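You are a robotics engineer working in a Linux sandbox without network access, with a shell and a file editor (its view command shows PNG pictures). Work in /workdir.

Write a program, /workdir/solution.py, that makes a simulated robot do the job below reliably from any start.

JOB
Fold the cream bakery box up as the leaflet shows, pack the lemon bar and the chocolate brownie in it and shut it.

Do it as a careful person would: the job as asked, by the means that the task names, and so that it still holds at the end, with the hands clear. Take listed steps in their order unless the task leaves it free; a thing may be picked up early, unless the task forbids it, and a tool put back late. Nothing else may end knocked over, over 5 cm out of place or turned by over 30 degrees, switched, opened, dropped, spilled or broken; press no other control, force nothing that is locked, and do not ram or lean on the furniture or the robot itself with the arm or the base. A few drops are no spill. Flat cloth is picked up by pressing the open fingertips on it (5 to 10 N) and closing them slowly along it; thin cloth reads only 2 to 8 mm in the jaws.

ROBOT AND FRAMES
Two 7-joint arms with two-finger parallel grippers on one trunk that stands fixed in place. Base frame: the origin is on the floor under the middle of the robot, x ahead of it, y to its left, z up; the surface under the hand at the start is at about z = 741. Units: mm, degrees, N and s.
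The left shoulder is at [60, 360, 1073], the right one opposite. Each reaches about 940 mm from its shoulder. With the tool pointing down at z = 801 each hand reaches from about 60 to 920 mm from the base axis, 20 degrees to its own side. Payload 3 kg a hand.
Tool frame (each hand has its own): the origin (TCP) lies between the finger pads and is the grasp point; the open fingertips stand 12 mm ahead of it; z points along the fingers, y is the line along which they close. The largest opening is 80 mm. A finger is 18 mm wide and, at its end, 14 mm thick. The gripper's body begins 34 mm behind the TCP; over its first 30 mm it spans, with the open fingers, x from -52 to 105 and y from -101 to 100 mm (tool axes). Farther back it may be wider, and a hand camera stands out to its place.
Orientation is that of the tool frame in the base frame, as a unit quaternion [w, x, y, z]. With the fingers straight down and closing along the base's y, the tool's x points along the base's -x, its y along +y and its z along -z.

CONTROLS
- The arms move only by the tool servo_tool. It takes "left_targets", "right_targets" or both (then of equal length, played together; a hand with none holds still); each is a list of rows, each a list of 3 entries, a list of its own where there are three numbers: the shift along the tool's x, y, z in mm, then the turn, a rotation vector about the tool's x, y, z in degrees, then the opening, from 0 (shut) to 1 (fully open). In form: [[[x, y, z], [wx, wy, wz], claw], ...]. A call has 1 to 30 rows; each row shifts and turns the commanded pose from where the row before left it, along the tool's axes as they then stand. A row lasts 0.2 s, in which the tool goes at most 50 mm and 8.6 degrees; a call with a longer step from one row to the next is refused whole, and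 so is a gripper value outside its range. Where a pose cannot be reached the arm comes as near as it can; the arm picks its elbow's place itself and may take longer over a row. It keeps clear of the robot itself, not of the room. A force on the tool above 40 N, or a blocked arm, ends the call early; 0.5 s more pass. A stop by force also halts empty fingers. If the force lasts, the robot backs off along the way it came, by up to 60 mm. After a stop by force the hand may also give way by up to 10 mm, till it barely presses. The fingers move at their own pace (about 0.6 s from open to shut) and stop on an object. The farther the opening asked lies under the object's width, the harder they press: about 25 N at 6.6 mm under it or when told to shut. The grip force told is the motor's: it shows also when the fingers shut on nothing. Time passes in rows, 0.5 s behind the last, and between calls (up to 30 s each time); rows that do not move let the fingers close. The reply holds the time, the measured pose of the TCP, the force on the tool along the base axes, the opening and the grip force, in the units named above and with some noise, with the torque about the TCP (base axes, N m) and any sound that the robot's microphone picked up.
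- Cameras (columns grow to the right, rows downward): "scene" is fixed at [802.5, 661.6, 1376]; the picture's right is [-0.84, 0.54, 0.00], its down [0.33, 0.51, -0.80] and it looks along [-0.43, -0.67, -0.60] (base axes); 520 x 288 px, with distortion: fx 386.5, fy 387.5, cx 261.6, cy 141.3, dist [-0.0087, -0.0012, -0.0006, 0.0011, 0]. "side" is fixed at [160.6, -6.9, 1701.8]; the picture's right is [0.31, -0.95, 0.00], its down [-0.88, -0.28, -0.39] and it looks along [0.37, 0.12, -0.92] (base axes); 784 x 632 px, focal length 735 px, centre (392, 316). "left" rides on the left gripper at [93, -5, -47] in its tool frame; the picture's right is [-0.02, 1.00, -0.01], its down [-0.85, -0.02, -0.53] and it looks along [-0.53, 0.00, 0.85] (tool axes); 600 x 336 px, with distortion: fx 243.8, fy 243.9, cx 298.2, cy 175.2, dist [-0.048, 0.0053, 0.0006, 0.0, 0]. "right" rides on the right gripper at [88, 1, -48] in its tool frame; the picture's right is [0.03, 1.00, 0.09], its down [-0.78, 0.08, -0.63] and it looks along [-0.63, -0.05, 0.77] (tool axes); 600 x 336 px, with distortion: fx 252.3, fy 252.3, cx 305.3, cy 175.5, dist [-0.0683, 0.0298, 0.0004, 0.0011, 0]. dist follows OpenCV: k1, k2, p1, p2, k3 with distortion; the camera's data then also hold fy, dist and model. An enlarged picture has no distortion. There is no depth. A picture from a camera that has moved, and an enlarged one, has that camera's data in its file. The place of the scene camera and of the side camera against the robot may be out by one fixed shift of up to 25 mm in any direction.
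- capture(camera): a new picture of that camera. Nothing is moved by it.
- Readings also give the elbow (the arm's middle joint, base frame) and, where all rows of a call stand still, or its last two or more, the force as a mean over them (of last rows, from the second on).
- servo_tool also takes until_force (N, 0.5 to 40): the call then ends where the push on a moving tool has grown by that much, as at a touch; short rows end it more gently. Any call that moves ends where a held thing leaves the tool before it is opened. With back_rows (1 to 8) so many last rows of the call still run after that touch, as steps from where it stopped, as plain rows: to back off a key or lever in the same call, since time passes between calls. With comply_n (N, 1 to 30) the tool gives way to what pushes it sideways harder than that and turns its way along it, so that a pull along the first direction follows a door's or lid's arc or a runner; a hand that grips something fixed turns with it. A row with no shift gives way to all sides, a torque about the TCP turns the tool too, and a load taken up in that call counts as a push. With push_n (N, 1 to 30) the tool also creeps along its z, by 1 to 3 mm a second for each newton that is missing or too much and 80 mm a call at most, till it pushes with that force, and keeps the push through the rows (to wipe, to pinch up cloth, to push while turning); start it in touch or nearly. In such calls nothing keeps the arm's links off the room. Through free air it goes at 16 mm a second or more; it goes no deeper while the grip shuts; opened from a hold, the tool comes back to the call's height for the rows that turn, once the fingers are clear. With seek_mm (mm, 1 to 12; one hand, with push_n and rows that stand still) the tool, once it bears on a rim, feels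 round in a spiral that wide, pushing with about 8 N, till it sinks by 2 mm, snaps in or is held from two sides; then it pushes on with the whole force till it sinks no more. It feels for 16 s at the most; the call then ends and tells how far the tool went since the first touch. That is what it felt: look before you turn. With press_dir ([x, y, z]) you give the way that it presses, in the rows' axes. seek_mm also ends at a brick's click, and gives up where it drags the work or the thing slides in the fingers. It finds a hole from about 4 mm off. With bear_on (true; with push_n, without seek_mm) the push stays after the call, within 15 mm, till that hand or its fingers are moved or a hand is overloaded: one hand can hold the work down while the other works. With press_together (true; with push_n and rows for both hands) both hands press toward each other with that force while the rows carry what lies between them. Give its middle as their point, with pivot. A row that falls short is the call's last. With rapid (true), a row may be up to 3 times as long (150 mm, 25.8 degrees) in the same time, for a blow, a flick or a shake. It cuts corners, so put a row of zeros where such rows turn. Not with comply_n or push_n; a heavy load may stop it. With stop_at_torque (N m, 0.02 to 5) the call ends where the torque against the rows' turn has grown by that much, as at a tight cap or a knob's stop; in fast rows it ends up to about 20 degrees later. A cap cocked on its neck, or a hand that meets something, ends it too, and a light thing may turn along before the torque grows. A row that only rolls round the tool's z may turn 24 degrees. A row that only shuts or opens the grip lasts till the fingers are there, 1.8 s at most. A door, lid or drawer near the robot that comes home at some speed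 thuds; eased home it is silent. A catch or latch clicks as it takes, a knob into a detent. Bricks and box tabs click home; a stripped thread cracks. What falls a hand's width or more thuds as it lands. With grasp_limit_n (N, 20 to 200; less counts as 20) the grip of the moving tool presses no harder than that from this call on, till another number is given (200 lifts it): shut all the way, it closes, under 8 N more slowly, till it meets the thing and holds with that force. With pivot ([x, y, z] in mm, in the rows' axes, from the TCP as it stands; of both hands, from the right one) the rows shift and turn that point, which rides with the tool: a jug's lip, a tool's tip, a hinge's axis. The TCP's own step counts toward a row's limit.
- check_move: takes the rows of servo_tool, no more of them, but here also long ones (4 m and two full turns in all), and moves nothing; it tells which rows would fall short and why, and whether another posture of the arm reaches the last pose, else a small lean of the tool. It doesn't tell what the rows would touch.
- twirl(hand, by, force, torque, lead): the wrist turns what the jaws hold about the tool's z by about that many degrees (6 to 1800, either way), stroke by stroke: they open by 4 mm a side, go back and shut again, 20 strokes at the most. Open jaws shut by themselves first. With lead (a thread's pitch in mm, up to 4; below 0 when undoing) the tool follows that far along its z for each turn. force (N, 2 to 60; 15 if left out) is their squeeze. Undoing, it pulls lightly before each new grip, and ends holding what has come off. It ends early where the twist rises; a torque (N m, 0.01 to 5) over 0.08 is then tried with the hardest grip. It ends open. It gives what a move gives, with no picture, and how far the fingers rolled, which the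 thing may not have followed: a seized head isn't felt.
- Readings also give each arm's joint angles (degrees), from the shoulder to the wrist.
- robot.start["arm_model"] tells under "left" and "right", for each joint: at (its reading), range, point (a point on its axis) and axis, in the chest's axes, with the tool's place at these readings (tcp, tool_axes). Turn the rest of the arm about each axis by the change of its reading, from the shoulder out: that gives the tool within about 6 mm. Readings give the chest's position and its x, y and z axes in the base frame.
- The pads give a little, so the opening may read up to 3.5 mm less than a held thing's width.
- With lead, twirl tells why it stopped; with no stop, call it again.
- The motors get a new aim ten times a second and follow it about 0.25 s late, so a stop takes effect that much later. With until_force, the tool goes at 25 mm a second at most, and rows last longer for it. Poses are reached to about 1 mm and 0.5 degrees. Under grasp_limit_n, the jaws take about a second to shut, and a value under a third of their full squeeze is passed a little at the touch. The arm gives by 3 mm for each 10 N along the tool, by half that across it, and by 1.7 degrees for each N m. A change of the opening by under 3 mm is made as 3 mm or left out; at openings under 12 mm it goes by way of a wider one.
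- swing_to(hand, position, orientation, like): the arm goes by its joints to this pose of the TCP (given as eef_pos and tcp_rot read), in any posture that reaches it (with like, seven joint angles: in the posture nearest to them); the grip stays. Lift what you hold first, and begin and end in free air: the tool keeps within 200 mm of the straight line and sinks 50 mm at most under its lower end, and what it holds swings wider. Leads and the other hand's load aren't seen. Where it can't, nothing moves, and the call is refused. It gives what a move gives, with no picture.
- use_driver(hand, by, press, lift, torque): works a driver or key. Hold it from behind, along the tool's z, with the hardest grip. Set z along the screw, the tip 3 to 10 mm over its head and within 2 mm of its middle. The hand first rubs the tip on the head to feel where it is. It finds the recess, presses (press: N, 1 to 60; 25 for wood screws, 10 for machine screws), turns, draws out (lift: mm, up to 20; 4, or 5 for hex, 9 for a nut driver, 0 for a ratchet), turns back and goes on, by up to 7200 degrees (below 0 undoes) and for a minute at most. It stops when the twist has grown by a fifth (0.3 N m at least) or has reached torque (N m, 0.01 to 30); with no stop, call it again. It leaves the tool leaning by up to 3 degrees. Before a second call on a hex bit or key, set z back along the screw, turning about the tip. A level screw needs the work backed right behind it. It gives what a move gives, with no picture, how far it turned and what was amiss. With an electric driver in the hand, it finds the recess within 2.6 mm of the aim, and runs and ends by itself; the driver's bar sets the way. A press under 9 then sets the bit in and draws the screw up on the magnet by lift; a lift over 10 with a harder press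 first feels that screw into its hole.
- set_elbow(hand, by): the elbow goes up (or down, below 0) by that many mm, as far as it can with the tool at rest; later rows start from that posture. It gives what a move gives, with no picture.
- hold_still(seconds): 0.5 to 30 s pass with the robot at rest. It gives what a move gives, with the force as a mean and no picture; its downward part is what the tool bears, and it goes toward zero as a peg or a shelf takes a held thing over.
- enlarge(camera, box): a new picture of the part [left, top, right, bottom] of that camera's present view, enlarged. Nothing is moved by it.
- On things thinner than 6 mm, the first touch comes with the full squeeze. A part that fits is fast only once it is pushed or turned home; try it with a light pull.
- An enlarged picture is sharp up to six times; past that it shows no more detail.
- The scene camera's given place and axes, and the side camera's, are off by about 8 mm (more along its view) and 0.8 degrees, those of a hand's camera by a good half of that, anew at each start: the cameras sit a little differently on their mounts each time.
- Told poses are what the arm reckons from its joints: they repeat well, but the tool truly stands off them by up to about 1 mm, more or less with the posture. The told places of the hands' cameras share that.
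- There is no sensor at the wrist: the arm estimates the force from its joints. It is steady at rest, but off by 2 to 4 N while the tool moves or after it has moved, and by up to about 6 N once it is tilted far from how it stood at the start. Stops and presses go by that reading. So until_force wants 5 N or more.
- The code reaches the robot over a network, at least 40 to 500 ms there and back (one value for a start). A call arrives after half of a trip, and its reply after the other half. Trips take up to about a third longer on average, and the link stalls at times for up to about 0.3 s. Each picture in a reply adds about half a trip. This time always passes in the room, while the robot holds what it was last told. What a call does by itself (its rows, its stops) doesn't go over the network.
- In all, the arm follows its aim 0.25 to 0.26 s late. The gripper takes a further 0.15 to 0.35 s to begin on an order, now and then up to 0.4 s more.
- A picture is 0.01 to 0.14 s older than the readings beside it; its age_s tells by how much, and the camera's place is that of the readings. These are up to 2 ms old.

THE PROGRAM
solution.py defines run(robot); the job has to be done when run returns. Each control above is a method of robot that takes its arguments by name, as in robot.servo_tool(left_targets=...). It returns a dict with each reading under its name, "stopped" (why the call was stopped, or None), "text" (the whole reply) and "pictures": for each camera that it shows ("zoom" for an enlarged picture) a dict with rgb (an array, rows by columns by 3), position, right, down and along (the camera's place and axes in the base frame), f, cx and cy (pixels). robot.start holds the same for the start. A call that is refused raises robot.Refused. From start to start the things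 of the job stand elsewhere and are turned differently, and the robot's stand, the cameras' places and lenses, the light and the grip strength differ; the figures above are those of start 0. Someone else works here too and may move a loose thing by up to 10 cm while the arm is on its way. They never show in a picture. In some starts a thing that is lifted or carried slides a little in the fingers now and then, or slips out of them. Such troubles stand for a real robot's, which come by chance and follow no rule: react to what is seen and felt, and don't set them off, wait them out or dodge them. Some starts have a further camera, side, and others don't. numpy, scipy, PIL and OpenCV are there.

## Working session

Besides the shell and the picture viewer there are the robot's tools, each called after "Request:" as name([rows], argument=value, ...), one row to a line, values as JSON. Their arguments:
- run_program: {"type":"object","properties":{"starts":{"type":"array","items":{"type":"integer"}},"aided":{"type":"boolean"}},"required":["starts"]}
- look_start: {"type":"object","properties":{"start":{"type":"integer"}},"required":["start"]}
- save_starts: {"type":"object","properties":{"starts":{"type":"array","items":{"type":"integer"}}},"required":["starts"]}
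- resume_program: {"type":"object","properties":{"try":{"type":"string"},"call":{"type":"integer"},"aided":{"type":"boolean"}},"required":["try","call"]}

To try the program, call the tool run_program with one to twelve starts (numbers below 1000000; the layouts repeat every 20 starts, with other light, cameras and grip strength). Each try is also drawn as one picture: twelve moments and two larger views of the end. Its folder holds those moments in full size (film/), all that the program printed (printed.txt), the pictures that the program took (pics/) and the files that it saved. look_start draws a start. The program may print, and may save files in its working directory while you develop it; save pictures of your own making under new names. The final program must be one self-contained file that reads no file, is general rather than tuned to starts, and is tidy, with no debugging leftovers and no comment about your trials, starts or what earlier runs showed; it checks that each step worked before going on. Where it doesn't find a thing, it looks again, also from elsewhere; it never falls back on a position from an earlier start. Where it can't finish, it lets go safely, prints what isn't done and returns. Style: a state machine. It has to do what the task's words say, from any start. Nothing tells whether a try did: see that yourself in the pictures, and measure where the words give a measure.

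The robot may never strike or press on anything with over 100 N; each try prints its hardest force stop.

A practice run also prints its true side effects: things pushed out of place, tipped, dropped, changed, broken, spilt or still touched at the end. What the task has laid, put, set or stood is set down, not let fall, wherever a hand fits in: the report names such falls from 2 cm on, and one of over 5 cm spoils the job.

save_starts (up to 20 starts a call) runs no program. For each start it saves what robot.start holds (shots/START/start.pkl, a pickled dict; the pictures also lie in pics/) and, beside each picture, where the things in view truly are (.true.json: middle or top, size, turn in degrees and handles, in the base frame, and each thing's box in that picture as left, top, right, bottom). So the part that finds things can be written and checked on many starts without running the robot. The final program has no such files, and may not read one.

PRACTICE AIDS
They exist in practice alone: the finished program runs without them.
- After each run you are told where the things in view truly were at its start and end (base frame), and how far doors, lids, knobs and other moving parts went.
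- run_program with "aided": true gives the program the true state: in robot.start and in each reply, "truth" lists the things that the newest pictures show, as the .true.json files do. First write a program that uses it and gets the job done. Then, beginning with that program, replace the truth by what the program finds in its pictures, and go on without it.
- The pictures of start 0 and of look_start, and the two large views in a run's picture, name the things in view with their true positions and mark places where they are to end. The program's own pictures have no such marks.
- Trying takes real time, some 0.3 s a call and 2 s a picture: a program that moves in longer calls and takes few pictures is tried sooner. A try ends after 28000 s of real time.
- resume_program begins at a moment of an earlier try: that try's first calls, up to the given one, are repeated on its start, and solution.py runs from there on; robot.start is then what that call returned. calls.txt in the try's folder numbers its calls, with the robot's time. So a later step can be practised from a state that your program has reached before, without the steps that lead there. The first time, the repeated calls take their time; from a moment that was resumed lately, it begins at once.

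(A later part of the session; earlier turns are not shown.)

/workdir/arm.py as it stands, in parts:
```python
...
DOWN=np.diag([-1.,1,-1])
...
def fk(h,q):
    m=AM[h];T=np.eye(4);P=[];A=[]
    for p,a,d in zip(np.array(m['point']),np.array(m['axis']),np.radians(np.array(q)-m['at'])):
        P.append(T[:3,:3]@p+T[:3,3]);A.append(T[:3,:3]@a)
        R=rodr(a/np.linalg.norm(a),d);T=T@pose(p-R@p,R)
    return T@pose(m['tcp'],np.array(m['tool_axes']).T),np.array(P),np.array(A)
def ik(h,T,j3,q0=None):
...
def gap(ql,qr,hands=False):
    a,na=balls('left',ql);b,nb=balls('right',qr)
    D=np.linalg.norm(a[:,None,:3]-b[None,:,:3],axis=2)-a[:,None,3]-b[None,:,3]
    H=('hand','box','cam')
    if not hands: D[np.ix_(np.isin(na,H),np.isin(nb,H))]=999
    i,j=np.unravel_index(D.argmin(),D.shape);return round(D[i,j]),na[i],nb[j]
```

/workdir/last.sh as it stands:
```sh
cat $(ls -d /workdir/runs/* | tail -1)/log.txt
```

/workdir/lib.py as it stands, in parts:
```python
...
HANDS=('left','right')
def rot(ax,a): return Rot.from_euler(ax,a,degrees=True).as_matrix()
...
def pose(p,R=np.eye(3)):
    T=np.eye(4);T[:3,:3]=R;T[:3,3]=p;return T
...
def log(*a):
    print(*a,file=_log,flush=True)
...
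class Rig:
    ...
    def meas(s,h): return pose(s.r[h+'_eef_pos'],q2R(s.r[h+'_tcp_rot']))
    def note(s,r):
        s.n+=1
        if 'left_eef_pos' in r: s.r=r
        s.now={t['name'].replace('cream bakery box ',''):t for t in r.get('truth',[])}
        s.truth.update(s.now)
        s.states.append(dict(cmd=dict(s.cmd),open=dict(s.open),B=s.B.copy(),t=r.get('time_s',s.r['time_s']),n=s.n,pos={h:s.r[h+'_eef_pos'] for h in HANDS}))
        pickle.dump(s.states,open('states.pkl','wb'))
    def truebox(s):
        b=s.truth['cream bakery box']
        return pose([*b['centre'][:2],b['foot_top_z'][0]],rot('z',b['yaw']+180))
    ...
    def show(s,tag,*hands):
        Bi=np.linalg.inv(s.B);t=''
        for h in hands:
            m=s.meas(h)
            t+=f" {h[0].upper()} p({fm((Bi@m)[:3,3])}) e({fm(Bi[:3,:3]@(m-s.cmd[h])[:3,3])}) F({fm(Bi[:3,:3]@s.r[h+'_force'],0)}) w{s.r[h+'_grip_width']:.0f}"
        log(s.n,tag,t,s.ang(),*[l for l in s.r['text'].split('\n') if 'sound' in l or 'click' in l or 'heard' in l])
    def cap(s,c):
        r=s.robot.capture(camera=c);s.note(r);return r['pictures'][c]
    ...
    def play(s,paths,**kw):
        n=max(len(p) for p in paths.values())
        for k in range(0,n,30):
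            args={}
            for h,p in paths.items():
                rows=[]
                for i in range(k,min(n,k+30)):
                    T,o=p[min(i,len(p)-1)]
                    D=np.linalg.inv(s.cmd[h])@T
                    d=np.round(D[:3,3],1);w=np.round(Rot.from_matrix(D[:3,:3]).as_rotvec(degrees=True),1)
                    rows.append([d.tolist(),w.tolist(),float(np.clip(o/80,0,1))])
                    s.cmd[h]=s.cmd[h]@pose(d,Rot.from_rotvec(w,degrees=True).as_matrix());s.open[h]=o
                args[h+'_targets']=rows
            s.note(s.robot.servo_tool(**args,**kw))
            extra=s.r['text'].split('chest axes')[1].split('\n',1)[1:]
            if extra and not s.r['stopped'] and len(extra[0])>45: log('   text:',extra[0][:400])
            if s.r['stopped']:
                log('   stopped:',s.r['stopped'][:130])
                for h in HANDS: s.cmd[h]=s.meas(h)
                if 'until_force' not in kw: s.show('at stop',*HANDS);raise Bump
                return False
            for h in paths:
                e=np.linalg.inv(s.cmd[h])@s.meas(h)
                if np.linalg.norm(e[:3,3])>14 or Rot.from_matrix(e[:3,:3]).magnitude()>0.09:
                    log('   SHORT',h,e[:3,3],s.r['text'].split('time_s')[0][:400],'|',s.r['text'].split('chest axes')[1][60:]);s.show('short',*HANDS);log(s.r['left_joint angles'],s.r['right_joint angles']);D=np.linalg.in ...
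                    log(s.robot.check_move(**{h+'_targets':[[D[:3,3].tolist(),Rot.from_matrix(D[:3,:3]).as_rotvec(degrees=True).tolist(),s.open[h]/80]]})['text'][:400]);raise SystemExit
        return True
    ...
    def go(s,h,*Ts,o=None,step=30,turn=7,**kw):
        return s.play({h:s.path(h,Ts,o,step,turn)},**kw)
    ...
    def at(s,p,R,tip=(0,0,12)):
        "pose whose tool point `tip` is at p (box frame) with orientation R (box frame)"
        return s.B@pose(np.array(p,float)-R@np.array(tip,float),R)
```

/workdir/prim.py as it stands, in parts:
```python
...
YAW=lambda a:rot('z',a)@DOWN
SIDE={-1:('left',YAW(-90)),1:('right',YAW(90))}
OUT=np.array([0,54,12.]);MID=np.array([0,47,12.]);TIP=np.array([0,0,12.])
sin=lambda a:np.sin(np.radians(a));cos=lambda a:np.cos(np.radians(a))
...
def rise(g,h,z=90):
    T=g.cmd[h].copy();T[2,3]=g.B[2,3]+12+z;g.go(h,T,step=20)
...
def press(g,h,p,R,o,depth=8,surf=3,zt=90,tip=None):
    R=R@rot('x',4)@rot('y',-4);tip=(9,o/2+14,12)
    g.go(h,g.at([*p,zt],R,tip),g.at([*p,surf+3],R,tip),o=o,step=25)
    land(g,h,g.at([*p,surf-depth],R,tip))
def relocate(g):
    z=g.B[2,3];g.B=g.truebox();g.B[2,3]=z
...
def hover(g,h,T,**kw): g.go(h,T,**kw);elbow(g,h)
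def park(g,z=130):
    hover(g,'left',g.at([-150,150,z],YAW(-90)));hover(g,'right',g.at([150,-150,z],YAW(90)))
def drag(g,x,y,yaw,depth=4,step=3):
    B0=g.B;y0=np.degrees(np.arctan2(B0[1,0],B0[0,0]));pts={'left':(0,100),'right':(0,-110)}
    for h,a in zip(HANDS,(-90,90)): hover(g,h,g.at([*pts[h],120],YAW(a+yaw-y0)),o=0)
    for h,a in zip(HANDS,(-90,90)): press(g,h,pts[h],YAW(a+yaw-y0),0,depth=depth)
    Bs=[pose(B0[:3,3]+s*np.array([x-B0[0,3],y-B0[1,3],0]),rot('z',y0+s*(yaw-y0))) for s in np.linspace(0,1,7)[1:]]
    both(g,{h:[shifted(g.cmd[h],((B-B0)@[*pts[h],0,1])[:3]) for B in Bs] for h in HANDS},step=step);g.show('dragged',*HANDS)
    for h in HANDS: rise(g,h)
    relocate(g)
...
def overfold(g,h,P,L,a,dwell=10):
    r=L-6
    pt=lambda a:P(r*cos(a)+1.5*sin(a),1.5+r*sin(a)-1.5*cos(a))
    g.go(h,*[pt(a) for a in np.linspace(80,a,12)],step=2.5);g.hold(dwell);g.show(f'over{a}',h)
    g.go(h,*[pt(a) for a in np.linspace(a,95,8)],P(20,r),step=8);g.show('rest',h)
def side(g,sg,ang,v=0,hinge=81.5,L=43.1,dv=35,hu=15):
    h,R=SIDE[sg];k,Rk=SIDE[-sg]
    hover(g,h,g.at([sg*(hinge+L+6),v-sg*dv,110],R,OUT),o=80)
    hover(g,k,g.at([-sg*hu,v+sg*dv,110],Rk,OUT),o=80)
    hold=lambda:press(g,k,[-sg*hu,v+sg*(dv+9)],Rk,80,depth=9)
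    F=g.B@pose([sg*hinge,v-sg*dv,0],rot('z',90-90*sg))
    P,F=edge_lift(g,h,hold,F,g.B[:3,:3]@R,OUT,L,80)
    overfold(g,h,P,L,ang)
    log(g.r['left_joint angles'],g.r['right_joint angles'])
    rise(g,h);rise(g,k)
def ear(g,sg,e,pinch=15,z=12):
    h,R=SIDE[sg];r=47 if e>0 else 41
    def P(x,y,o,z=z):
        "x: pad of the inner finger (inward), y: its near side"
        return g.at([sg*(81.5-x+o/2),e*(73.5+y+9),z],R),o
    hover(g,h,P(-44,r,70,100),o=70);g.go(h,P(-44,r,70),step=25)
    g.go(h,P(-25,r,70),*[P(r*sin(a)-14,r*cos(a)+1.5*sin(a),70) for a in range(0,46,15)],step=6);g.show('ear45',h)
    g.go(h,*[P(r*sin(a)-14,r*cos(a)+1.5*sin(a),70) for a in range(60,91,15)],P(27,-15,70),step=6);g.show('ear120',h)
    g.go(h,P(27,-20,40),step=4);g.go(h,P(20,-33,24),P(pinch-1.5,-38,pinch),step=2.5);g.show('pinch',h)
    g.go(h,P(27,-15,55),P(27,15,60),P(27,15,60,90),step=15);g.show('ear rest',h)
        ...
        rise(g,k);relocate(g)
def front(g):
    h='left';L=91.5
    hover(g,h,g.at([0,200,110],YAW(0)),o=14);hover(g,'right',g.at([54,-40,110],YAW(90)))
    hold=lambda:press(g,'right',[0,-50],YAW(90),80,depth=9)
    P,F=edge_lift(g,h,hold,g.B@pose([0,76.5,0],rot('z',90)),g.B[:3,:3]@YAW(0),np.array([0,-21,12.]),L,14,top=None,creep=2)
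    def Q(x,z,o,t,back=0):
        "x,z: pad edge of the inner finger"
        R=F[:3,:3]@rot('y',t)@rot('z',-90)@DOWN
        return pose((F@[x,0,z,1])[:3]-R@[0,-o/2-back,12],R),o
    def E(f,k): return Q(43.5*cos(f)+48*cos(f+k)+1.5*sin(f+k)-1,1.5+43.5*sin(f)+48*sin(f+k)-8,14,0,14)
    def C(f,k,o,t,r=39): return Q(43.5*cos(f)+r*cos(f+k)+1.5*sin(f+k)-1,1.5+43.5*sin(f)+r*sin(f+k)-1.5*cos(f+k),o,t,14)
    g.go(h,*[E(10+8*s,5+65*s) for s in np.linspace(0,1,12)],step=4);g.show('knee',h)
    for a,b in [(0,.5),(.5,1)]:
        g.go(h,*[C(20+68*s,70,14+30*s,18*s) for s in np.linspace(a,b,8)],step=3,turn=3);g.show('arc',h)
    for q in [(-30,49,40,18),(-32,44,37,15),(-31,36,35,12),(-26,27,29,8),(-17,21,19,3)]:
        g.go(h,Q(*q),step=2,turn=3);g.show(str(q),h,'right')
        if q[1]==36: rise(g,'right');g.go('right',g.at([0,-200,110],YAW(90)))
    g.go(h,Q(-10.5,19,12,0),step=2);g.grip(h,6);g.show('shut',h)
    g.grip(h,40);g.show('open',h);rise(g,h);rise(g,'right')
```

Request:
run_program(starts=[10], aided=true)

```text
start 10: the program ran to its end; ended at 304 s after 117 calls; force stops 0; side effects: bake box front is still touched; bake box inner is still touched; picture: runs/037_start10/film.png
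truly, at the start (base frame, mm): cream bakery box middle [472.0, -193.0, 736.0], turned -174.0 degrees; lemon bar middle [460.0, 151.0, 758.0], turned 55.0 degrees; cream bakery box inside top [472.0, -195.0, 738.0], turned -174.0 degrees; chocolate brownie middle [536.0, 123.0, 758.0], turned -91.0 degrees; serving board middle [506.0, 153.0, 740.0], turned -116.0 degrees; cream bakery box back wall middle [481.0, -291.0, 736.0], turned to -0.0 degrees (shut 90.0, open 0.0); cream bakery box left back ear middle [584.0, -281.0, 736.0], turned to 0.0 degrees (shut 90.0, open 0.0); cream bakery box left side middle [574.0, -183.0, 736.0], turned to 0.0 degrees (shut 90.0, open 0.0); cream bakery box right back ear middle [379.0, -301.0, 736.0], turned to 0.0 degrees (shut 90.0, open 0.0); cream bakery box right side middle [369.0, -203.0, 736.0], turned to 0.0 degrees (shut 90.0, open 0.0); cream bakery box lid middle [490.0, -384.0, 736.0], turned to 0.0 degrees (shut 90.0, open 0.0); cream bakery box left lid wing middle [583.0, -378.0, 736.0], turned to 0.0 degrees (shut 90.0, open 0.0); cream bakery box front wall middle [462.0, -96.0, 736.0], turned to -0.0 degrees (shut 90.0, open 0.0); cream bakery box right lid wing middle [398.0, -396.0, 736.0], turned to 0.0 degrees (shut 90.0, open 0.0); cream bakery box wall top middle [460.0, -71.0, 736.0], turned to -0.0 degrees (shut 90.0, open 0.0); cream bakery box left front ear middle [565.0, -84.0, 736.0], turned to -0.0 degrees (shut 90.0, open 0.0)
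truly, at the end (base frame, mm): cream bakery box middle [473.0, -188.0, 736.0], turned 132.0 degrees; lemon bar middle [460.0, 151.0, 758.0], turned 55.0 degrees; cream bakery box inside top [472.0, -190.0, 738.0], turned 132.0 degrees; chocolate brownie middle [536.0, 123.0, 758.0], turned -91.0 degrees; cream bakery box wall top middle [527.0, -140.0, 779.0], turned to 98.4 degrees (shut 90.0, open 0.0); cream bakery box inner wall middle [512.0, -154.0, 767.0], turned to 25.1 degrees (shut 90.0, open 0.0); cream bakery box front wall middle [530.0, -137.0, 758.0], turned to 90.6 degrees (shut 90.0, open 0.0); cream bakery box left front ear middle [564.0, -179.0, 757.0], turned to 90.0 degrees (shut 90.0, open 0.0); cream bakery box right front ear middle [491.0, -99.0, 758.0], turned to 90.0 degrees (shut 90.0, open 0.0); cream bakery box left side middle [527.0, -249.0, 758.0], turned to 91.1 degrees (shut 90.0, open 0.0); cream bakery box right side middle [419.0, -128.0, 758.0], turned to 90.3 degrees (shut 90.0, open 0.0); cream bakery box lid middle [331.0, -317.0, 736.0], turned to -0.0 degrees (shut 90.0, open 0.0); cream bakery box lid flap middle [265.0, -376.0, 736.0], turned to -0.0 degrees (shut 90.0, open 0.0); cream bakery box left lid wing middle [392.0, -388.0, 737.0], turned to 0.1 degrees (shut 90.0, open 0.0); cream bakery box right lid wing middle [267.0, -249.0, 737.0], turned to 0.0 degrees (shut 90.0, open 0.0); cream bakery box right back ear middle [379.0, -197.0, 758.0], turned to 84.8 degrees (shut 90.0, open 0.0)
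truly, parts that move: cream bakery box back wall turns from 90 (shut) to 0 (open) degrees: -0 at the start, -0.8 to 0.6 on the way, 0 at the end; cream bakery box left back ear turns from 90 (shut) to 0 (open) degrees: 0 at the start, -52.9 to 121 on the way, 65.6 at the end; cream bakery box left side turns from 90 (shut) to 0 (open) degrees: 0 at the start, 0 to 152.7 on the way, 91.1 at the end; cream bakery box right back ear turns from 90 (shut) to 0 (open) degrees: 0 at the start, -44.8 to 162.6 on the way, 84.8 at the end; cream bakery box right side turns from 90 (shut) to 0 (open) degrees: 0 at the start, 0 to 150.5 on the way, 90.3 at the end; cream bakery box lid turns from 90 (shut) to 0 (open) degrees: 0 at the start, -0.2 to 0.1 on the way, -0 at the end; cream bakery box left lid wing turns from 90 (shut) to 0 (open) degrees: 0 at the start, 0 to 0.1 on the way, 0.1 at the end; cream bakery box front wall turns from 90 (shut) to 0 (open) degrees: -0 at the start, -2.7 to 90.7 on the way, 90.6 at the end
```

```bash
cd /workdir && ./last.sh | grep -v "ear45\|seat\|raised"
```

```text
   elbow left [24.8, 28.5, 24.4, 114.4, -17.5, 40.8, -74.9] [41.8, 26.2, 6.9, 115.0, -4.5, 39.2, -83.8]
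   elbow right [6.5, 2.9, 1.3, 151.5, -0.6, 25.5, -37.0] [-7.4, 2.9, 14.8, 151.5, -2.2, 25.5, -35.6]
11 dragged  L p(53.3,41.4,16.3) e(-0.0,-0.5,3.7) F(-3,2,8) w0 R p(-78.6,-101.4,15.7) e(2.0,-1.1,3.2) F(5,-3,7) w0  box(467,-219,737,-36,t0)
20 dragged  L p(1.9,92.8,16.3) e(-0.2,0.8,3.8) F(-6,2,8) w0 R p(-0.3,-103.3,15.7) e(2.1,0.2,3.2) F(5,-2,7) w0  box(466,-220,736,-43,t0)
   elbow right [6.9, 6.0, 1.9, 149.4, -0.6, 24.7, -37.6] [-18.9, 6.7, 26.6, 149.4, -7.3, 24.7, -32.8]
30 edge e3.2  L p(-177.4,34.9,14.9) e(-3.2,-0.4,1.3) F(-12,1,5) w78  box(466,-219,736,-43,t0)
31 lifted  L p(-164.6,37.0,40.7) e(-4.4,1.7,-1.7) F(-13,3,1) w78 Rs=36 box(468,-221,736,-44,t0)
   hinge [-83.6  32.2   0.9]
35 over160  L p(-99.1,34.9,34.2) e(0.2,-0.4,3.8) F(-7,0,7) w79 Rs=150 Rfe=-45 Rbe=-45 box(469,-221,736,-45,t0)
36 rest  L p(-153.4,35.0,52.1) e(0.3,-0.3,0.2) F(-0,-0,-0) w80 Rs=89 Rfe=-23 Rbe=-23 box(469,-221,736,-45,t0)
[45.2, 30.0, 8.6, 124.7, -5.5, 27.3, -75.4] [-3.8, 25.9, 5.5, 146.8, -34.6, 2.6, -11.8]
   elbow right [-25.1, 16.6, 22.1, 134.8, -11.9, 30.4, -38.6] [-37.1, 18.5, 33.6, 134.6, -19.6, 31.3, -33.1]
46 edge e3.2  R p(177.3,-36.8,14.7) e(3.2,-1.4,1.5) F(11,-2,0) w79 Rs=89 Rfe=-23 Rbe=-23 box(468,-221,736,-45,t0)
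47 lifted  R p(164.2,-38.0,43.7) e(3.9,-2.7,1.7) F(10,-4,2) w78 Ls=43 Rs=89 Rfe=-23 Rbe=-23 box(467,-220,736,-46,t0)
   hinge [ 80.9 -33.6   0.5]
51 over160  R p(100.4,-34.8,33.2) e(0.9,0.5,3.3) F(4,-2,8) w80 Ls=153 Rs=89 Lfe=-53 Rfe=-23 Lbe=-53 Rbe=-23 box(466,-221,736,-47,t0)
52 rest  R p(153.9,-35.8,51.3) e(0.1,-0.4,-0.2) F(-3,-0,-1) w80 Ls=91 Rs=89 Lfe=-28 Rfe=-23 Lbe=-28 Rbe=-23 box(466,-221,736,-47,t0)
[44.5, 44.9, 8.1, 102.6, -2.6, 35.1, -82.5] [-28.9, 26.3, 24.4, 137.5, -34.5, 18.9, -19.2]
62 ear120  R p(89.8,67.3,24.7) e(0.3,-0.2,0.7) F(-0,1,-0) w70 Ls=88 Rs=89 Lfe=95 Rfe=-23 Lbe=-28 Rbe=-23 F=-1 box(447,-213,737,-54,t0)
64 pinch  R p(74.3,44.8,24.8) e(-1.2,0.3,0.8) F(-3,1,2) w16 Ls=74 Rs=89 Lfe=172 Rfe=-23 Lbe=-26 Rbe=-23 B=-1 box(444,-211,737,-56,t1)
65 ear rest  R p(84.1,96.8,101.6) e(-0.4,-0.7,-0.4) F(0,-0,-1) w60 Ls=74 Rs=89 Lfe=90 Rfe=-23 Lbe=-24 Rbe=-23 B=-1 box(446,-212,737,-55,t0)
   elbow right [-45.4, 8.3, 35.0, 150.6, -12.0, 23.1, -42.8] [-38.0, 7.6, 28.0, 150.8, -9.1, 22.7, -45.1]
70 ear120  R p(90.8,-73.0,23.9) e(1.3,-5.5,-0.1) F(7,-15,2) w69 Ls=92 Rs=89 Lfe=90 Rfe=-23 Lbe=121 box(461,-193,737,-52,t0)
72 pinch  R p(77.3,-48.3,23.3) e(1.8,-3.8,-0.7) F(6,-12,1) w14 Ls=92 Rs=89 Lfe=90 Rfe=-23 Lbe=121 Rbe=-23 box(479,-188,737,-46,t0)
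73 ear rest  R p(84.3,-98.4,101.9) e(-0.2,-0.9,-0.1) F(-0,-0,-0) w60 Ls=91 Rs=89 Lfe=90 Rfe=-23 Lbe=66 box(474,-189,737,-48,t0)
81 ear120  L p(-89.3,67.8,24.4) e(0.3,0.3,0.4) F(-0,1,-0) w70 Ls=91 Rs=89 Lfe=90 Rfe=121 Lbe=66 Rbe=-23 box(473,-189,737,-47,t0)
83 pinch  L p(-75.4,44.2,24.5) e(0.1,-0.3,0.5) F(-1,-0,-1) w18 Ls=91 Rs=87 Lfe=90 Rfe=160 Lbe=66 Rbe=-23 box(472,-189,737,-47,t0)
84 ear rest  L p(-85.1,96.7,102.0) e(-0.6,-0.8,-0.0) F(-3,1,-1) w60 Ls=91 Rs=88 Lfe=90 Rfe=85 Lbe=66 box(473,-189,737,-47,t0)
88 ear120  L p(-89.2,-66.8,24.0) e(0.3,0.7,0.0) F(-1,-1,1) w70 Ls=91 Rs=90 Lfe=90 Rfe=85 Lbe=66 Rbe=122 box(473,-189,737,-47,t0)
90 pinch  L p(-75.3,-44.7,24.5) e(0.2,-0.3,0.5) F(-2,-1,-1) w15 Ls=91 Rs=90 Lfe=90 Rfe=85 Lbe=66 Rbe=163 box(474,-189,737,-48,t0)
91 ear rest  L p(-84.7,-97.8,102.7) e(-0.2,-0.3,0.7) F(-0,-1,0) w60 Ls=91 Rs=87 Lfe=90 Rfe=85 Lbe=66 Rbe=85 box(474,-189,737,-48,t0)
97 end  Ls=91 Rs=87 Rfe=85 Lbe=66 box(473,-189,737,-48,t0)
   elbow left [44.7, 41.3, -9.8, 90.9, 8.6, 48.5, -16.3] [31.8, 41.2, 5.6, 90.5, -4.8, 48.8, -8.9]
   elbow right [-22.1, 6.5, 34.5, 150.3, -9.3, 24.7, -21.3] [-16.9, 6.1, 29.6, 150.4, -7.5, 24.5, -22.8]
106 edge e2.9  L p(-0.5,187.5,13.6) e(-0.2,2.9,1.3) F(1,6,1) w13 Ls=91 Rs=87 Lfe=90 Rfe=85 Lbe=66 Rbe=85 box(473,-189,736,-48,t0)
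107 lifted  L p(-0.8,160.6,74.9) e(-0.4,2.6,1.4) F(-1,4,1) w13 Ls=91 Rs=87 Lfe=90 Rfe=85 Lbe=66 Rbe=85 F=31 T=14 I=12 box(473,-189,736,-48,t0)
   hinge [-0.  74.9  0.8]
109 knee  L p(0.1,140.9,69.9) e(0.2,1.5,2.2) F(0,2,2) w14 Ls=91 Rs=87 Lfe=90 Rfe=85 Lbe=66 Rbe=85 F=25 T=48 I=14 box(473,-189,736,-48,t0)
110 arc  L p(-0.3,109.4,79.2) e(-0.2,0.5,1.1) F(1,1,-0) w28 Ls=91 Rs=87 Lfe=90 Rfe=86 Lbe=66 Rbe=85 F=60 T=54 I=10 box(473,-189,736,-48,t0)
111 arc  L p(-0.2,79.1,62.7) e(-0.2,1.4,0.7) F(-0,3,2) w44 Ls=91 Rs=87 Lfe=91 Rfe=92 Lbe=66 Rbe=85 F=91 T=58 I=9 box(473,-189,736,-48,t0)
112 (-30, 49, 40, 18)  L p(0.1,68.8,56.6) e(0.2,1.1,1.6) F(-2,3,2) w40 R p(52.5,-41.7,17.5) e(-0.5,0.1,7.2) F(1,-3,21) w80 Ls=91 Rs=87 Lfe=92 Rfe=94 Lbe=66 Rbe=85 F=91 T=73 I=10 box(473,-189,736,-48,t0)
113 (-32, 44, 37, 15)  L p(-0.3,63.1,53.2) e(-0.3,-0.7,1.7) F(-0,1,2) w38 R p(52.5,-41.7,17.5) e(-0.5,0.1,7.2) F(1,-3,21) w80 Ls=91 Rs=88 Lfe=91 Rfe=94 Lbe=66 Rbe=85 F=91 T=82 I=9 box(473,-189,736,-48,t0)
114 (-31, 36, 35, 12)  L p(0.0,62.8,46.4) e(0.1,-0.6,1.6) F(-2,-0,4) w35 R p(52.5,-41.7,17.5) e(-0.5,0.1,7.2) F(1,-3,21) w80 Ls=91 Rs=90 Lfe=90 Rfe=92 Lbe=66 Rbe=85 F=91 T=96 I=9 box(473,-189,736,-48,t0)
   stopped: stopped in row 4 (left hand): the held thing left the tool; the commanded pose is now the measured one
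117 at stop  L p(0.0,65.4,41.6) e(0.0,0.0,0.0) F(-1,1,2) w29 R p(0.3,-200.1,121.9) e(0.0,0.0,0.0) F(-1,1,-1) w80 Ls=91 Rs=90 Lfe=90 Rfe=90 Rbe=85 F=91 T=98 I=25 box(473,-188,736,-48,t0)
```

```bash
cd /workdir && ./last.sh | grep "ear45"; sed -n 52,66p runs/037_start10/calls.txt | cut -c1-200; ls runs/037_start10/film
```

```text
61 ear45  R p(98.5,118.0,25.9) e(1.3,1.2,1.9) F(4,2,3) w70 Ls=96 Rs=89 Lfe=44 Rfe=-23 Lbe=-28 Rbe=-23 F=-3 T=2 B=1 box(466,-220,737,-47,t1)
69 ear45  R p(102.2,-112.5,24.6) e(0.7,-0.0,0.6) F(1,-2,1) w70 Ls=92 Rs=89 Lfe=90 Rfe=-23 Lbe=19 box(445,-212,737,-55,t0)
80 ear45  L p(-97.4,117.4,24.7) e(-0.2,0.5,0.7) F(-4,2,0) w70 Ls=91 Rs=93 Lfe=90 Rfe=46 Lbe=66 box(473,-189,737,-47,t0)
87 ear45  L p(-101.6,-112.8,23.8) e(-0.1,-0.2,-0.2) F(-1,-2,1) w70 Ls=91 Rs=92 Lfe=90 Rfe=85 Lbe=66 Rbe=50 box(473,-189,737,-47,t0)
52 150.9 s servo_tool
53 152.2 s servo_tool
54 154.0 s servo_tool
55 154.3 s capture
56 156.2 s servo_tool
57 158.1 s servo_tool
58 161.4 s servo_tool
59 163.4 s servo_tool
60 165.0 s servo_tool
61 168.8 s servo_tool
62 171.9 s servo_tool
63 173.5 s servo_tool
64 176.2 s servo_tool
65 179.2 s servo_tool
66 182.3 s servo_tool
00_0s.png
01_12s.png
02_33s.png
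03_58s.png
04_79s.png
05_103s.png
06_125s.png
07_154s.png
08_184s.png
09_232s.png
10_263s.png
11_304s.png
```

View /workdir/runs/037_start10/film.png

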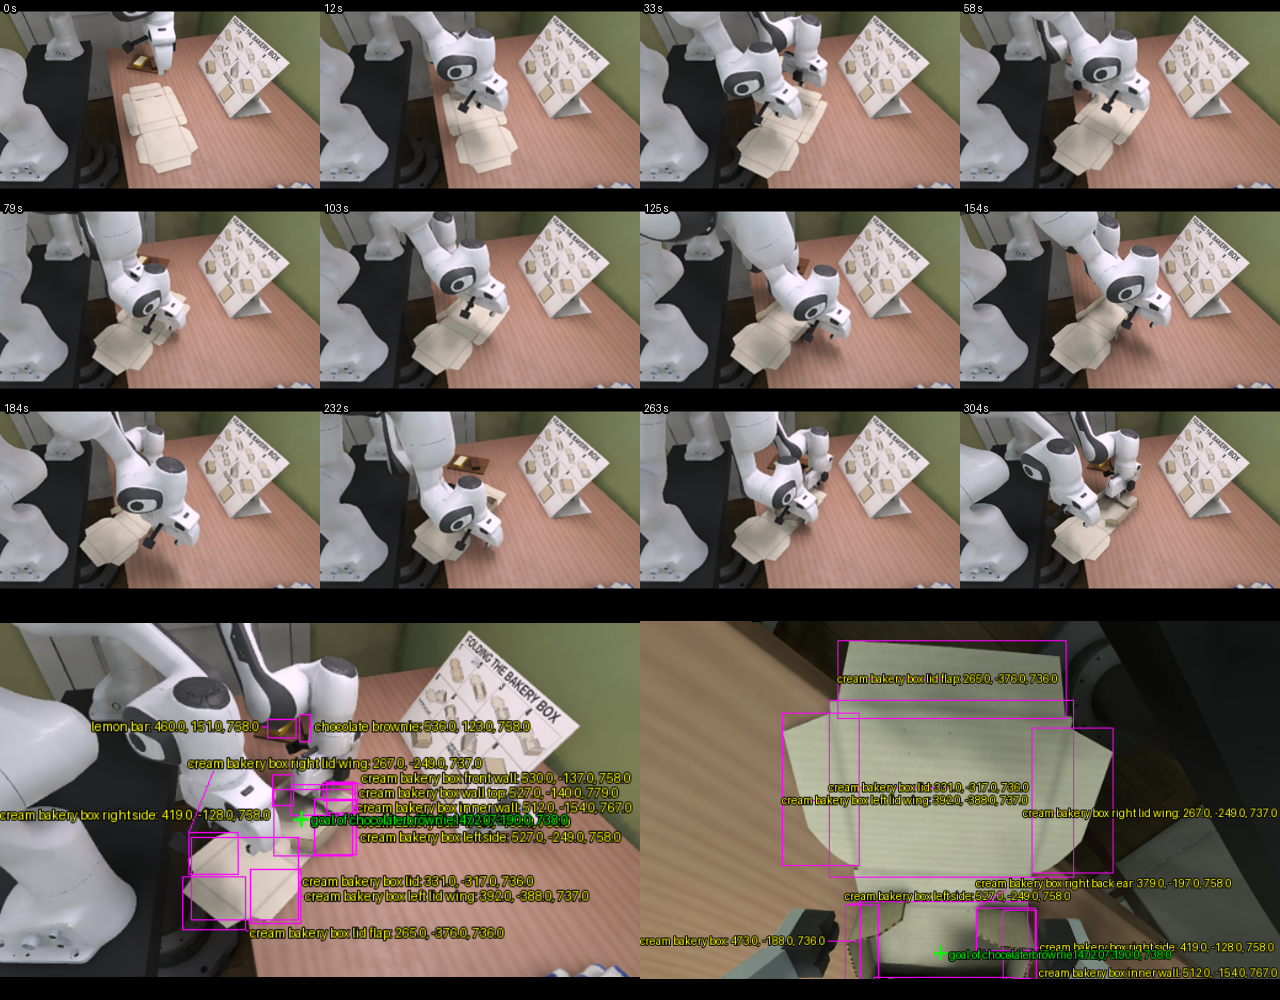

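```bash
cd /workdir
python - <<'E'
s=open('lib.py').read()
s=s.replace("""                for h in HANDS: s.cmd[h]=s.meas(h)
""","""                for h in HANDS: s.cmd[h]=s.meas(h)
                if 'left the tool' in s.r['stopped']:
                    i=k+int(s.r['stopped'].split('row ')[1].split()[0].strip(':'))
                    return s.play({h:p[min(i,len(p)-1):] for h,p in paths.items()},**kw)
""")
s=s.replace("""*[l for l in s.r['text'].split('\\n') if 'sound' in l or 'click' in l or 'heard' in l])""",")")
s=s.replace("""        if 'left_eef_pos' in r: s.r=r
""","""        if 'left_eef_pos' in r: s.r=r
        for l in r['text'].split('\\n'):
            if any(w in l for w in('sound','click','heard','thud')): log('   ',s.n,l[:200])
""")
open('lib.py','w').write(s)
s=open('prim.py').read()
i=s.index('def ear(');j=s.index('def front(')
s=s[:i]+'''def ear(g,sg,e,pinch=15,z=13):
    h,R=SIDE[sg];r=47 if e>0 else 41;k,Rk=SIDE[-sg];p=[-sg*35,-e*45+sg*9]
    def P(x,y,o,z=z,t=0):
        "x: pad of the inner finger (inward), y: its near side"
        return g.at([sg*(81.5-x),e*(73.5+y+9),z],rot('y',sg*t)@R,(0,o/2,12)),o
    hover(g,h,P(-48,r,30,100,10),o=30)
    hover(g,k,g.at([*p,100],Rk,OUT),o=80);press(g,k,p,Rk,80,depth=6)
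    g.go(h,P(-48,r-5,30,t=10),step=20)
    g.go(h,P(-25,r,30,t=10),*[P(r*sin(a)-14,r*cos(a)+1.5*sin(a),30,z+a/15,t=10) for a in range(0,46,15)],step=6);g.show('ear45',h)
    g.go(h,*[P(r*sin(a)-14,r*cos(a)+1.5*sin(a),60,z+3) for a in range(60,91,15)],P(27,-15,60),step=5);g.show('ear120',h)
    g.go(h,P(27,-20,40),step=4);g.go(h,P(20,-33,24),P(pinch-1.5,-38,pinch),step=2.5);g.show('pinch',h)
    g.go(h,P(27,-15,55),P(27,15,60),P(27,15,60,90),step=15);g.show('ear rest',h)
    rise(g,k);g.go(h,P(-30,15,60,100));g.go(k,g.at([-sg*140,p[1],100],Rk))
def ears(g):
    for sg in (1,-1):
        for e in (1,-1): ear(g,sg,e);relocate(g)
'''+s[j:]
s=s.replace("def drag(g,x,y,yaw,depth=4,step=3):","def drag(g,x,y,yaw,depth=4,step=3,vs=(100,-110)):").replace("pts={'left':(0,100),'right':(0,-110)}","pts={'left':(0,vs[0]),'right':(0,vs[1])}")
s=s.replace("g.at([*pts[h],120],YAW(a+yaw-y0)),o=0)","g.at([*pts[h],120],YAW(a+yaw-y0),OUT),o=80)").replace("YAW(a+yaw-y0),0,depth=depth)","YAW(a+yaw-y0),80,depth=depth)")
s=s.replace("def side(g,sg,ang,v=0,hinge=81.5,L=43.1,dv=35,hu=15):","def side(g,sg,ang,v=0,hinge=81.5,L=43.1,dv=35,hu=15,dwell=10):").replace("overfold(g,h,P,L,ang)","overfold(g,h,P,L,ang,dwell)")
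s+='''def lidflaps(g):
    for sg in (-1,1): side(g,sg,150,v=-203+sg*10,hinge=77,L=34.4,dwell=1);relocate(g)
    park(g)
    g.B=g.B@pose([0,-191,0],rot('z',-90))
    side(g,1,178,hinge=71.5,L=33.8);relocate(g)
'''
open('prim.py','w').write(s)
E
cat > e8.py <<'E'
def run(robot):
    g=Rig(robot);g.B=g.truebox()
    g.cap('scene')
    for i in range(3):
        drag(g,465,-220,-45)
        if g.B[1,0]<-sin(42): break
    side(g,-1,156);relocate(g)
    side(g,1,156);relocate(g)
    ears(g);park(g);g.show('end')
    front(g);park(g);relocate(g)
    g.cap('left');g.cap('right');g.cap('scene');g.show('end')
    drag(g,605,-95,-45,vs=(45,-115));park(g)
    lidflaps(g);park(g)
    g.cap('left');g.cap('right');g.cap('scene');g.show('end')
E
cat lib.py prim.py e8.py > solution.py
```

```text
(no output)
```

Request:
run_program(starts=[10], aided=true)

```text
start 10: the program ran to its end; ended at 194 s after 73 calls; force stops 0; side effects: bake box is still touched; bake box left front ear is still touched; picture: runs/038_start10/film.png
truly, at the start (base frame, mm): cream bakery box middle [472.0, -193.0, 736.0], turned -174.0 degrees; lemon bar middle [460.0, 151.0, 758.0], turned 55.0 degrees; cream bakery box inside top [472.0, -195.0, 738.0], turned -174.0 degrees; chocolate brownie middle [536.0, 123.0, 758.0], turned -91.0 degrees; serving board middle [506.0, 153.0, 740.0], turned -116.0 degrees; cream bakery box back wall middle [481.0, -291.0, 736.0], turned to -0.0 degrees (shut 90.0, open 0.0); cream bakery box left back ear middle [584.0, -281.0, 736.0], turned to 0.0 degrees (shut 90.0, open 0.0); cream bakery box left side middle [574.0, -183.0, 736.0], turned to 0.0 degrees (shut 90.0, open 0.0); cream bakery box right back ear middle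 [379.0, -301.0, 736.0], turned to 0.0 degrees (shut 90.0, open 0.0); cream bakery box right side middle [369.0, -203.0, 736.0], turned to 0.0 degrees (shut 90.0, open 0.0); cream bakery box lid middle [490.0, -384.0, 736.0], turned to 0.0 degrees (shut 90.0, open 0.0); cream bakery box left lid wing middle [583.0, -378.0, 736.0], turned to 0.0 degrees (shut 90.0, open 0.0); cream bakery box front wall middle [462.0, -96.0, 736.0], turned to -0.0 degrees (shut 90.0, open 0.0); cream bakery box right lid wing middle [398.0, -396.0, 736.0], turned to 0.0 degrees (shut 90.0, open 0.0); cream bakery box wall top middle [460.0, -71.0, 736.0], turned to -0.0 degrees (shut 90.0, open 0.0); cream bakery box left front ear middle [565.0, -84.0, 736.0], turned to -0.0 degrees (shut 90.0, open 0.0)
truly, at the end (base frame, mm): cream bakery box middle [466.0, -221.0, 736.0], turned 132.0 degrees; lemon bar middle [460.0, 151.0, 758.0], turned 55.0 degrees; cream bakery box inside top [464.0, -222.0, 738.0], turned 132.0 degrees; chocolate brownie middle [536.0, 123.0, 758.0], turned -91.0 degrees; cream bakery box left front ear middle [552.0, -244.0, 760.0], turned to 157.1 degrees (shut 90.0, open 0.0); cream bakery box right side middle [411.0, -159.0, 758.0], turned to 87.1 degrees (shut 90.0, open 0.0); cream bakery box right back ear middle [335.0, -220.0, 758.0], turned to -13.2 degrees (shut 90.0, open 0.0); cream bakery box left side middle [523.0, -284.0, 758.0], turned to 79.6 degrees (shut 90.0, open 0.0); cream bakery box front wall middle [539.0, -155.0, 737.0], turned to 0.0 degrees (shut 90.0, open 0.0); cream bakery box wall top middle [557.0, -139.0, 737.0], turned to 0.1 degrees (shut 90.0, open 0.0); cream bakery box back wall middle [392.0, -286.0, 737.0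], turned to 0.0 degrees (shut 90.0, open 0.0); cream bakery box inner wall middle [576.0, -122.0, 737.0], turned to -0.0 degrees (shut 90.0, open 0.0); cream bakery box right front ear middle [481.0, -88.0, 758.0], turned to -13.2 degrees (shut 90.0, open 0.0); cream bakery box right lid wing middle [259.0, -281.0, 737.0], turned to 0.0 degrees (shut 90.0, open 0.0); cream bakery box left back ear middle [455.0, -353.0, 756.0], turned to -14.8 degrees (shut 90.0, open 0.0); cream bakery box lid middle [323.0, -348.0, 737.0], turned to -0.0 degrees (shut 90.0, open 0.0)
truly, parts that move: cream bakery box back wall turns from 90 (shut) to 0 (open) degrees: -0 at the start, -0 to -0 on the way, 0 at the end; cream bakery box left back ear turns from 90 (shut) to 0 (open) degrees: 0 at the start, -31 to 0 on the way, -14.8 at the end; cream bakery box left side turns from 90 (shut) to 0 (open) degrees: 0 at the start, 0 to 147.2 on the way, 79.6 at the end; cream bakery box right back ear turns from 90 (shut) to 0 (open) degrees: 0 at the start, -27.9 to 0 on the way, -13.2 at the end; cream bakery box right side turns from 90 (shut) to 0 (open) degrees: 0 at the start, 0 to 146.5 on the way, 87.1 at the end; cream bakery box lid turns from 90 (shut) to 0 (open) degrees: 0 at the start, 0 to 0 on the way, -0 at the end; cream bakery box left lid wing turns from 90 (shut) to 0 (open) degrees: 0 at the start, 0 to 0 on the way, 0 at the end; cream bakery box front wall turns from 90 (shut) to 0 (open) degrees: -0 at the start, -0 to -0 on the way, 0 at the end
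```

```bash
cd /workdir && ./last.sh | grep -v "elbow\|seat\|raised\|edge e"
```

```text
11 dragged  L p(27.8,72.3,18.7) e(-0.4,-0.6,3.3) F(-3,1,5) w80 R p(-53.1,-132.2,18.4) e(2.4,-0.7,3.1) F(5,-3,7) w79  box(466,-220,736,-36,t0)
21 dragged  L p(-35.9,98.6,18.7) e(0.6,-0.2,3.3) F(-5,-0,7) w79 R p(39.4,-109.2,18.1) e(1.7,-0.1,2.8) F(4,-1,7) w79  box(466,-221,736,-42,t0)
30 dragged  L p(-48.0,94.6,18.7) e(0.2,0.1,3.3) F(-4,1,6) w80 R p(49.0,-104.5,18.3) e(1.4,-0.0,3.0) F(6,-1,8) w79  box(466,-220,737,-44,t0)
40 lifted  L p(-164.1,37.1,41.6) e(-4.4,1.7,-1.0) F(-13,4,2) w78 Rs=38 box(467,-221,736,-45,t0)
   hinge [-82.9  30.    1. ]
44 over156  L p(-100.5,34.6,36.3) e(-0.6,-0.7,3.5) F(-8,-2,8) w79 Rs=146 Rfe=-28 Rbe=-28 box(467,-220,736,-46,t0)
45 rest  L p(-152.9,35.4,52.5) e(0.3,0.1,0.5) F(-1,-1,-0) w80 Rs=87 Rfe=-13 Rbe=-13 box(467,-220,736,-46,t0)
[46.3, 29.8, 7.4, 124.9, -4.1, 27.2, -77.6] [-3.5, 25.7, 5.2, 147.2, -35.2, 2.7, -9.8]
56 lifted  R p(164.0,-37.9,43.5) e(3.8,-2.5,1.4) F(10,-6,1) w78 Ls=42 Rs=87 Rfe=-13 Rbe=-13 box(465,-219,736,-47,t0)
   hinge [ 82.  -31.4   0.6]
60 over156  R p(101.4,-34.9,35.8) e(1.0,0.4,3.4) F(4,-1,10) w79 Ls=147 Rs=87 Lfe=-31 Rfe=-13 Lbe=-31 Rbe=-13 box(465,-219,736,-48,t0)
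61 rest  R p(153.2,-35.7,52.2) e(-0.5,-0.4,0.7) F(-1,-0,-1) w80 Ls=88 Rs=87 Lfe=-15 Rfe=-13 Lbe=-15 Rbe=-13 box(465,-219,736,-48,t0)
[44.6, 44.7, 7.8, 102.8, -2.8, 35.2, -83.3] [-26.6, 25.3, 22.4, 138.5, -31.9, 17.8, -19.9]
69 ear45  R p(79.2,116.5,25.1) e(0.1,-0.3,-0.1) F(0,1,-0) w29 Ls=88 Rs=87 Lfe=47 Rfe=-13 Lbe=-15 Rbe=-13 box(465,-220,736,-48,t0)
70 ear120  R p(84.4,67.9,25.1) e(-0.1,0.4,0.1) F(-2,1,-0) w60 Ls=89 Rs=87 Lfe=120 Rfe=-13 Lbe=-15 Rbe=-13 box(465,-220,736,-48,t0)
   SHORT right [-20.5  -8.5  -0.2]  | , 1.0]]
72 short  L p(-86.5,-44.5,18.3) e(1.5,-0.3,5.0) F(-3,-0,9) w80 R p(84.0,65.0,25.2) e(8.5,20.5,0.2) F(-1,1,0) w12 Ls=80 Rs=87 Lfe=162 Rfe=-13 Lbe=-15 Rbe=-13 box(466,-221,736,-48,t0)
[49.7, 43.9, 9.9, 105.0, -4.3, 34.0, -77.3] [42.1, 34.5, -24.5, 128.2, 35.9, 23.9, -53.9]
right hand would fall short: row 1 (row 1: the arm would meet the other arm; short by 22.0 mm and 0.0 degrees; no clear posture reaches the last pose from here; it does with the tool turned by [-11.0, -10.0, 0.0] degrees about the base axes)
```

```bash
cd /workdir && ./last.sh | grep -n "elbow" ; tail -14 runs/038_start10/calls.txt; python - <<'E'
from arm import *
YAW=lambda a:rot('z',a)@DOWN
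ql=[49.7, 43.9, 9.9, 105.0, -4.3, 34.0, -77.3];qr=[42.1, 34.5, -24.5, 128.2, 35.9, 23.9, -53.9]
print(gap(ql,qr))
B=pose([466,-221,-338],rot('z',-48))
for p in ([79,116,25],[84,68,25],[75,45,25]):
  for jl in (-15,10,30):
    l=ik('left',fk('left',ql)[0],jl)
    print(p,jl,[gap(l,ik('right',B@pose(p,YAW(90)),j)) for j in (-25,0,15,35,50)])
E
```

```text
1:   elbow left [24.7, 20.6, 23.7, 126.5, -14.3, 35.4, -76.4] [41.7, 19.0, 7.0, 126.9, -4.0, 34.4, -83.4]
2:   elbow right [2.8, 7.6, -0.4, 144.7, 0.1, 27.8, -42.8] [-29.6, 8.7, 30.6, 144.7, -9.4, 28.3, -35.8]
4:   elbow right [-26.5, -4.4, 29.9, 160.5, 5.6, 23.2, -46.9] [-16.8, -4.0, 19.7, 160.5, 3.2, 23.0, -45.2]
15:   elbow right [-25.1, 16.0, 22.2, 135.5, -11.5, 30.1, -37.7] [-36.1, 17.7, 32.5, 135.3, -18.4, 30.7, -32.8]
60 164.1 s hold_still
61 167.0 s servo_tool
62 168.4 s servo_tool
63 170.2 s servo_tool
64 172.2 s servo_tool
65 173.7 s servo_tool
66 175.5 s servo_tool
67 178.9 s servo_tool
68 180.7 s servo_tool
69 184.5 s servo_tool
70 189.3 s servo_tool
71 190.8 s servo_tool
72 193.8 s servo_tool
73 194.2 s check_move
(-3, 'm7', 'fb')
[79, 116, 25] -15 [(24, 'm7', 'fb'), (-5, 'm7', 'fb'), (-12, 'm7', 'fb'), (-1, 'm7', 'fb'), (9, 'm7', 'fb')]
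[79, 116, 25] 10 [(19, 'fb', 'fb'), (-5, 'm7', 'fb'), (-12, 'm7', 'fb'), (-1, 'm7', 'fb'), (9, 'm7', 'fb')]
[79, 116, 25] 30 [(-11, 'fb', 'fb'), (-9, 'fb', 'fb'), (-12, 'm7', 'fb'), (-1, 'm7', 'fb'), (9, 'm7', 'fb')]
[84, 68, 25] -15 [(-1, 'm7', 'fb'), (-31, 'm7', 'fb'), (-29, 'm7', 'fb'), (-9, 'm7', 'fb'), (7, 'm7', 'fb')]
[84, 68, 25] 10 [(-1, 'm7', 'fb'), (-31, 'm7', 'fb'), (-29, 'm7', 'fb'), (-9, 'm7', 'fb'), (7, 'm7', 'fb')]
[84, 68, 25] 30 [(-11, 'fb', 'fb'), (-31, 'm7', 'fb'), (-29, 'm7', 'fb'), (-9, 'm7', 'fb'), (7, 'm7', 'fb')]
[75, 45, 25] -15 [(-16, 'm7', 'fb'), (-50, 'm7', 'fb'), (-41, 'm7', 'fb'), (-13, 'm7', 'fb'), (6, 'm7', 'fb')]
[75, 45, 25] 10 [(-16, 'm7', 'fb'), (-50, 'm7', 'fb'), (-41, 'm7', 'fb'), (-13, 'm7', 'fb'), (6, 'm7', 'fb')]
[75, 45, 25] 30 [(-16, 'm7', 'fb'), (-50, 'm7', 'fb'), (-41, 'm7', 'fb'), (-13, 'm7', 'fb'), (6, 'm7', 'fb')]
```

```bash
cd /workdir && python - <<'E'
from arm import *
YAW=lambda a:rot('z',a)@DOWN
for c in ([466,-221,-48],[466,-280,-45],[580,-220,-45],[466,-221,-55]):
  B=pose([c[0],c[1],-338],rot('z',c[2]));print(c)
  for hv in (-45,-20,0):
    l=ik('left',B@pose([-112,hv,18],YAW(-90)@rot('x',4)@rot('y',-4)),5)
    a=[min(gap(l,ik('right',B@pose(p,YAW(90)),j))[0] for p in ([79,116,25],[75,45,25])) for j in (20,35,50)]
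    l=[ik('left',B@pose(p,YAW(-90)),5) for p in ([-79,-112,25],[-75,-45,25])]
    b=[min(gap(x,ik('right',B@pose([112,-hv,18],YAW(90)@rot('x',4)@rot('y',-4)),j))[0] for x in l) for j in (20,35,50)]
    print('  ',hv,a,b)
E
```

```text
[466, -221, -48]
   -45 [-15, 6, 24] [0, 20, 33]
   -20 [-10, 9, 22] [8, 23, 33]
   0 [-9, 6, 21] [7, 24, 34]
[466, -280, -45]
   -45 [-25, -9, 7] [-16, 2, 14]
   -20 [-25, -3, 11] [-11, 8, 16]
   0 [-18, -4, 8] [-8, 5, 14]
[580, -220, -45]
   -45 [-28, -15, -2] [-23, -10, 2]
   -20 [-27, -10, 2] [-23, -4, 8]
   0 [-23, -11, -2] [-17, -4, 5]
[466, -221, -55]
   -45 [-5, 19, 36] [15, 35, 48]
   -20 [2, 16, 31] [20, 37, 47]
   0 [-3, 15, 31] [23, 40, 48]
```

```bash
cd /workdir && sed -i 's/p=\[-sg\*35,-e\*45+sg\*9\]/p=[-sg*60,sg*150] if sg==e else [-sg*35,sg*54]/; s/press(g,k,p,Rk,80,depth=6)/press(g,k,p,Rk,80,depth=8)/' prim.py && python - <<'E'
s=open('/workdir/e8.py').read()
i=s.index("    for i in");j=s.index("    ears(g)")
open('/workdir/e9.py','w').write(s[:i].replace(";g.B=g.truebox()","")+"    relocate(g)\n"+s[j:])
E
cat lib.py prim.py e9.py > solution.py
```

```text
(no output)
```

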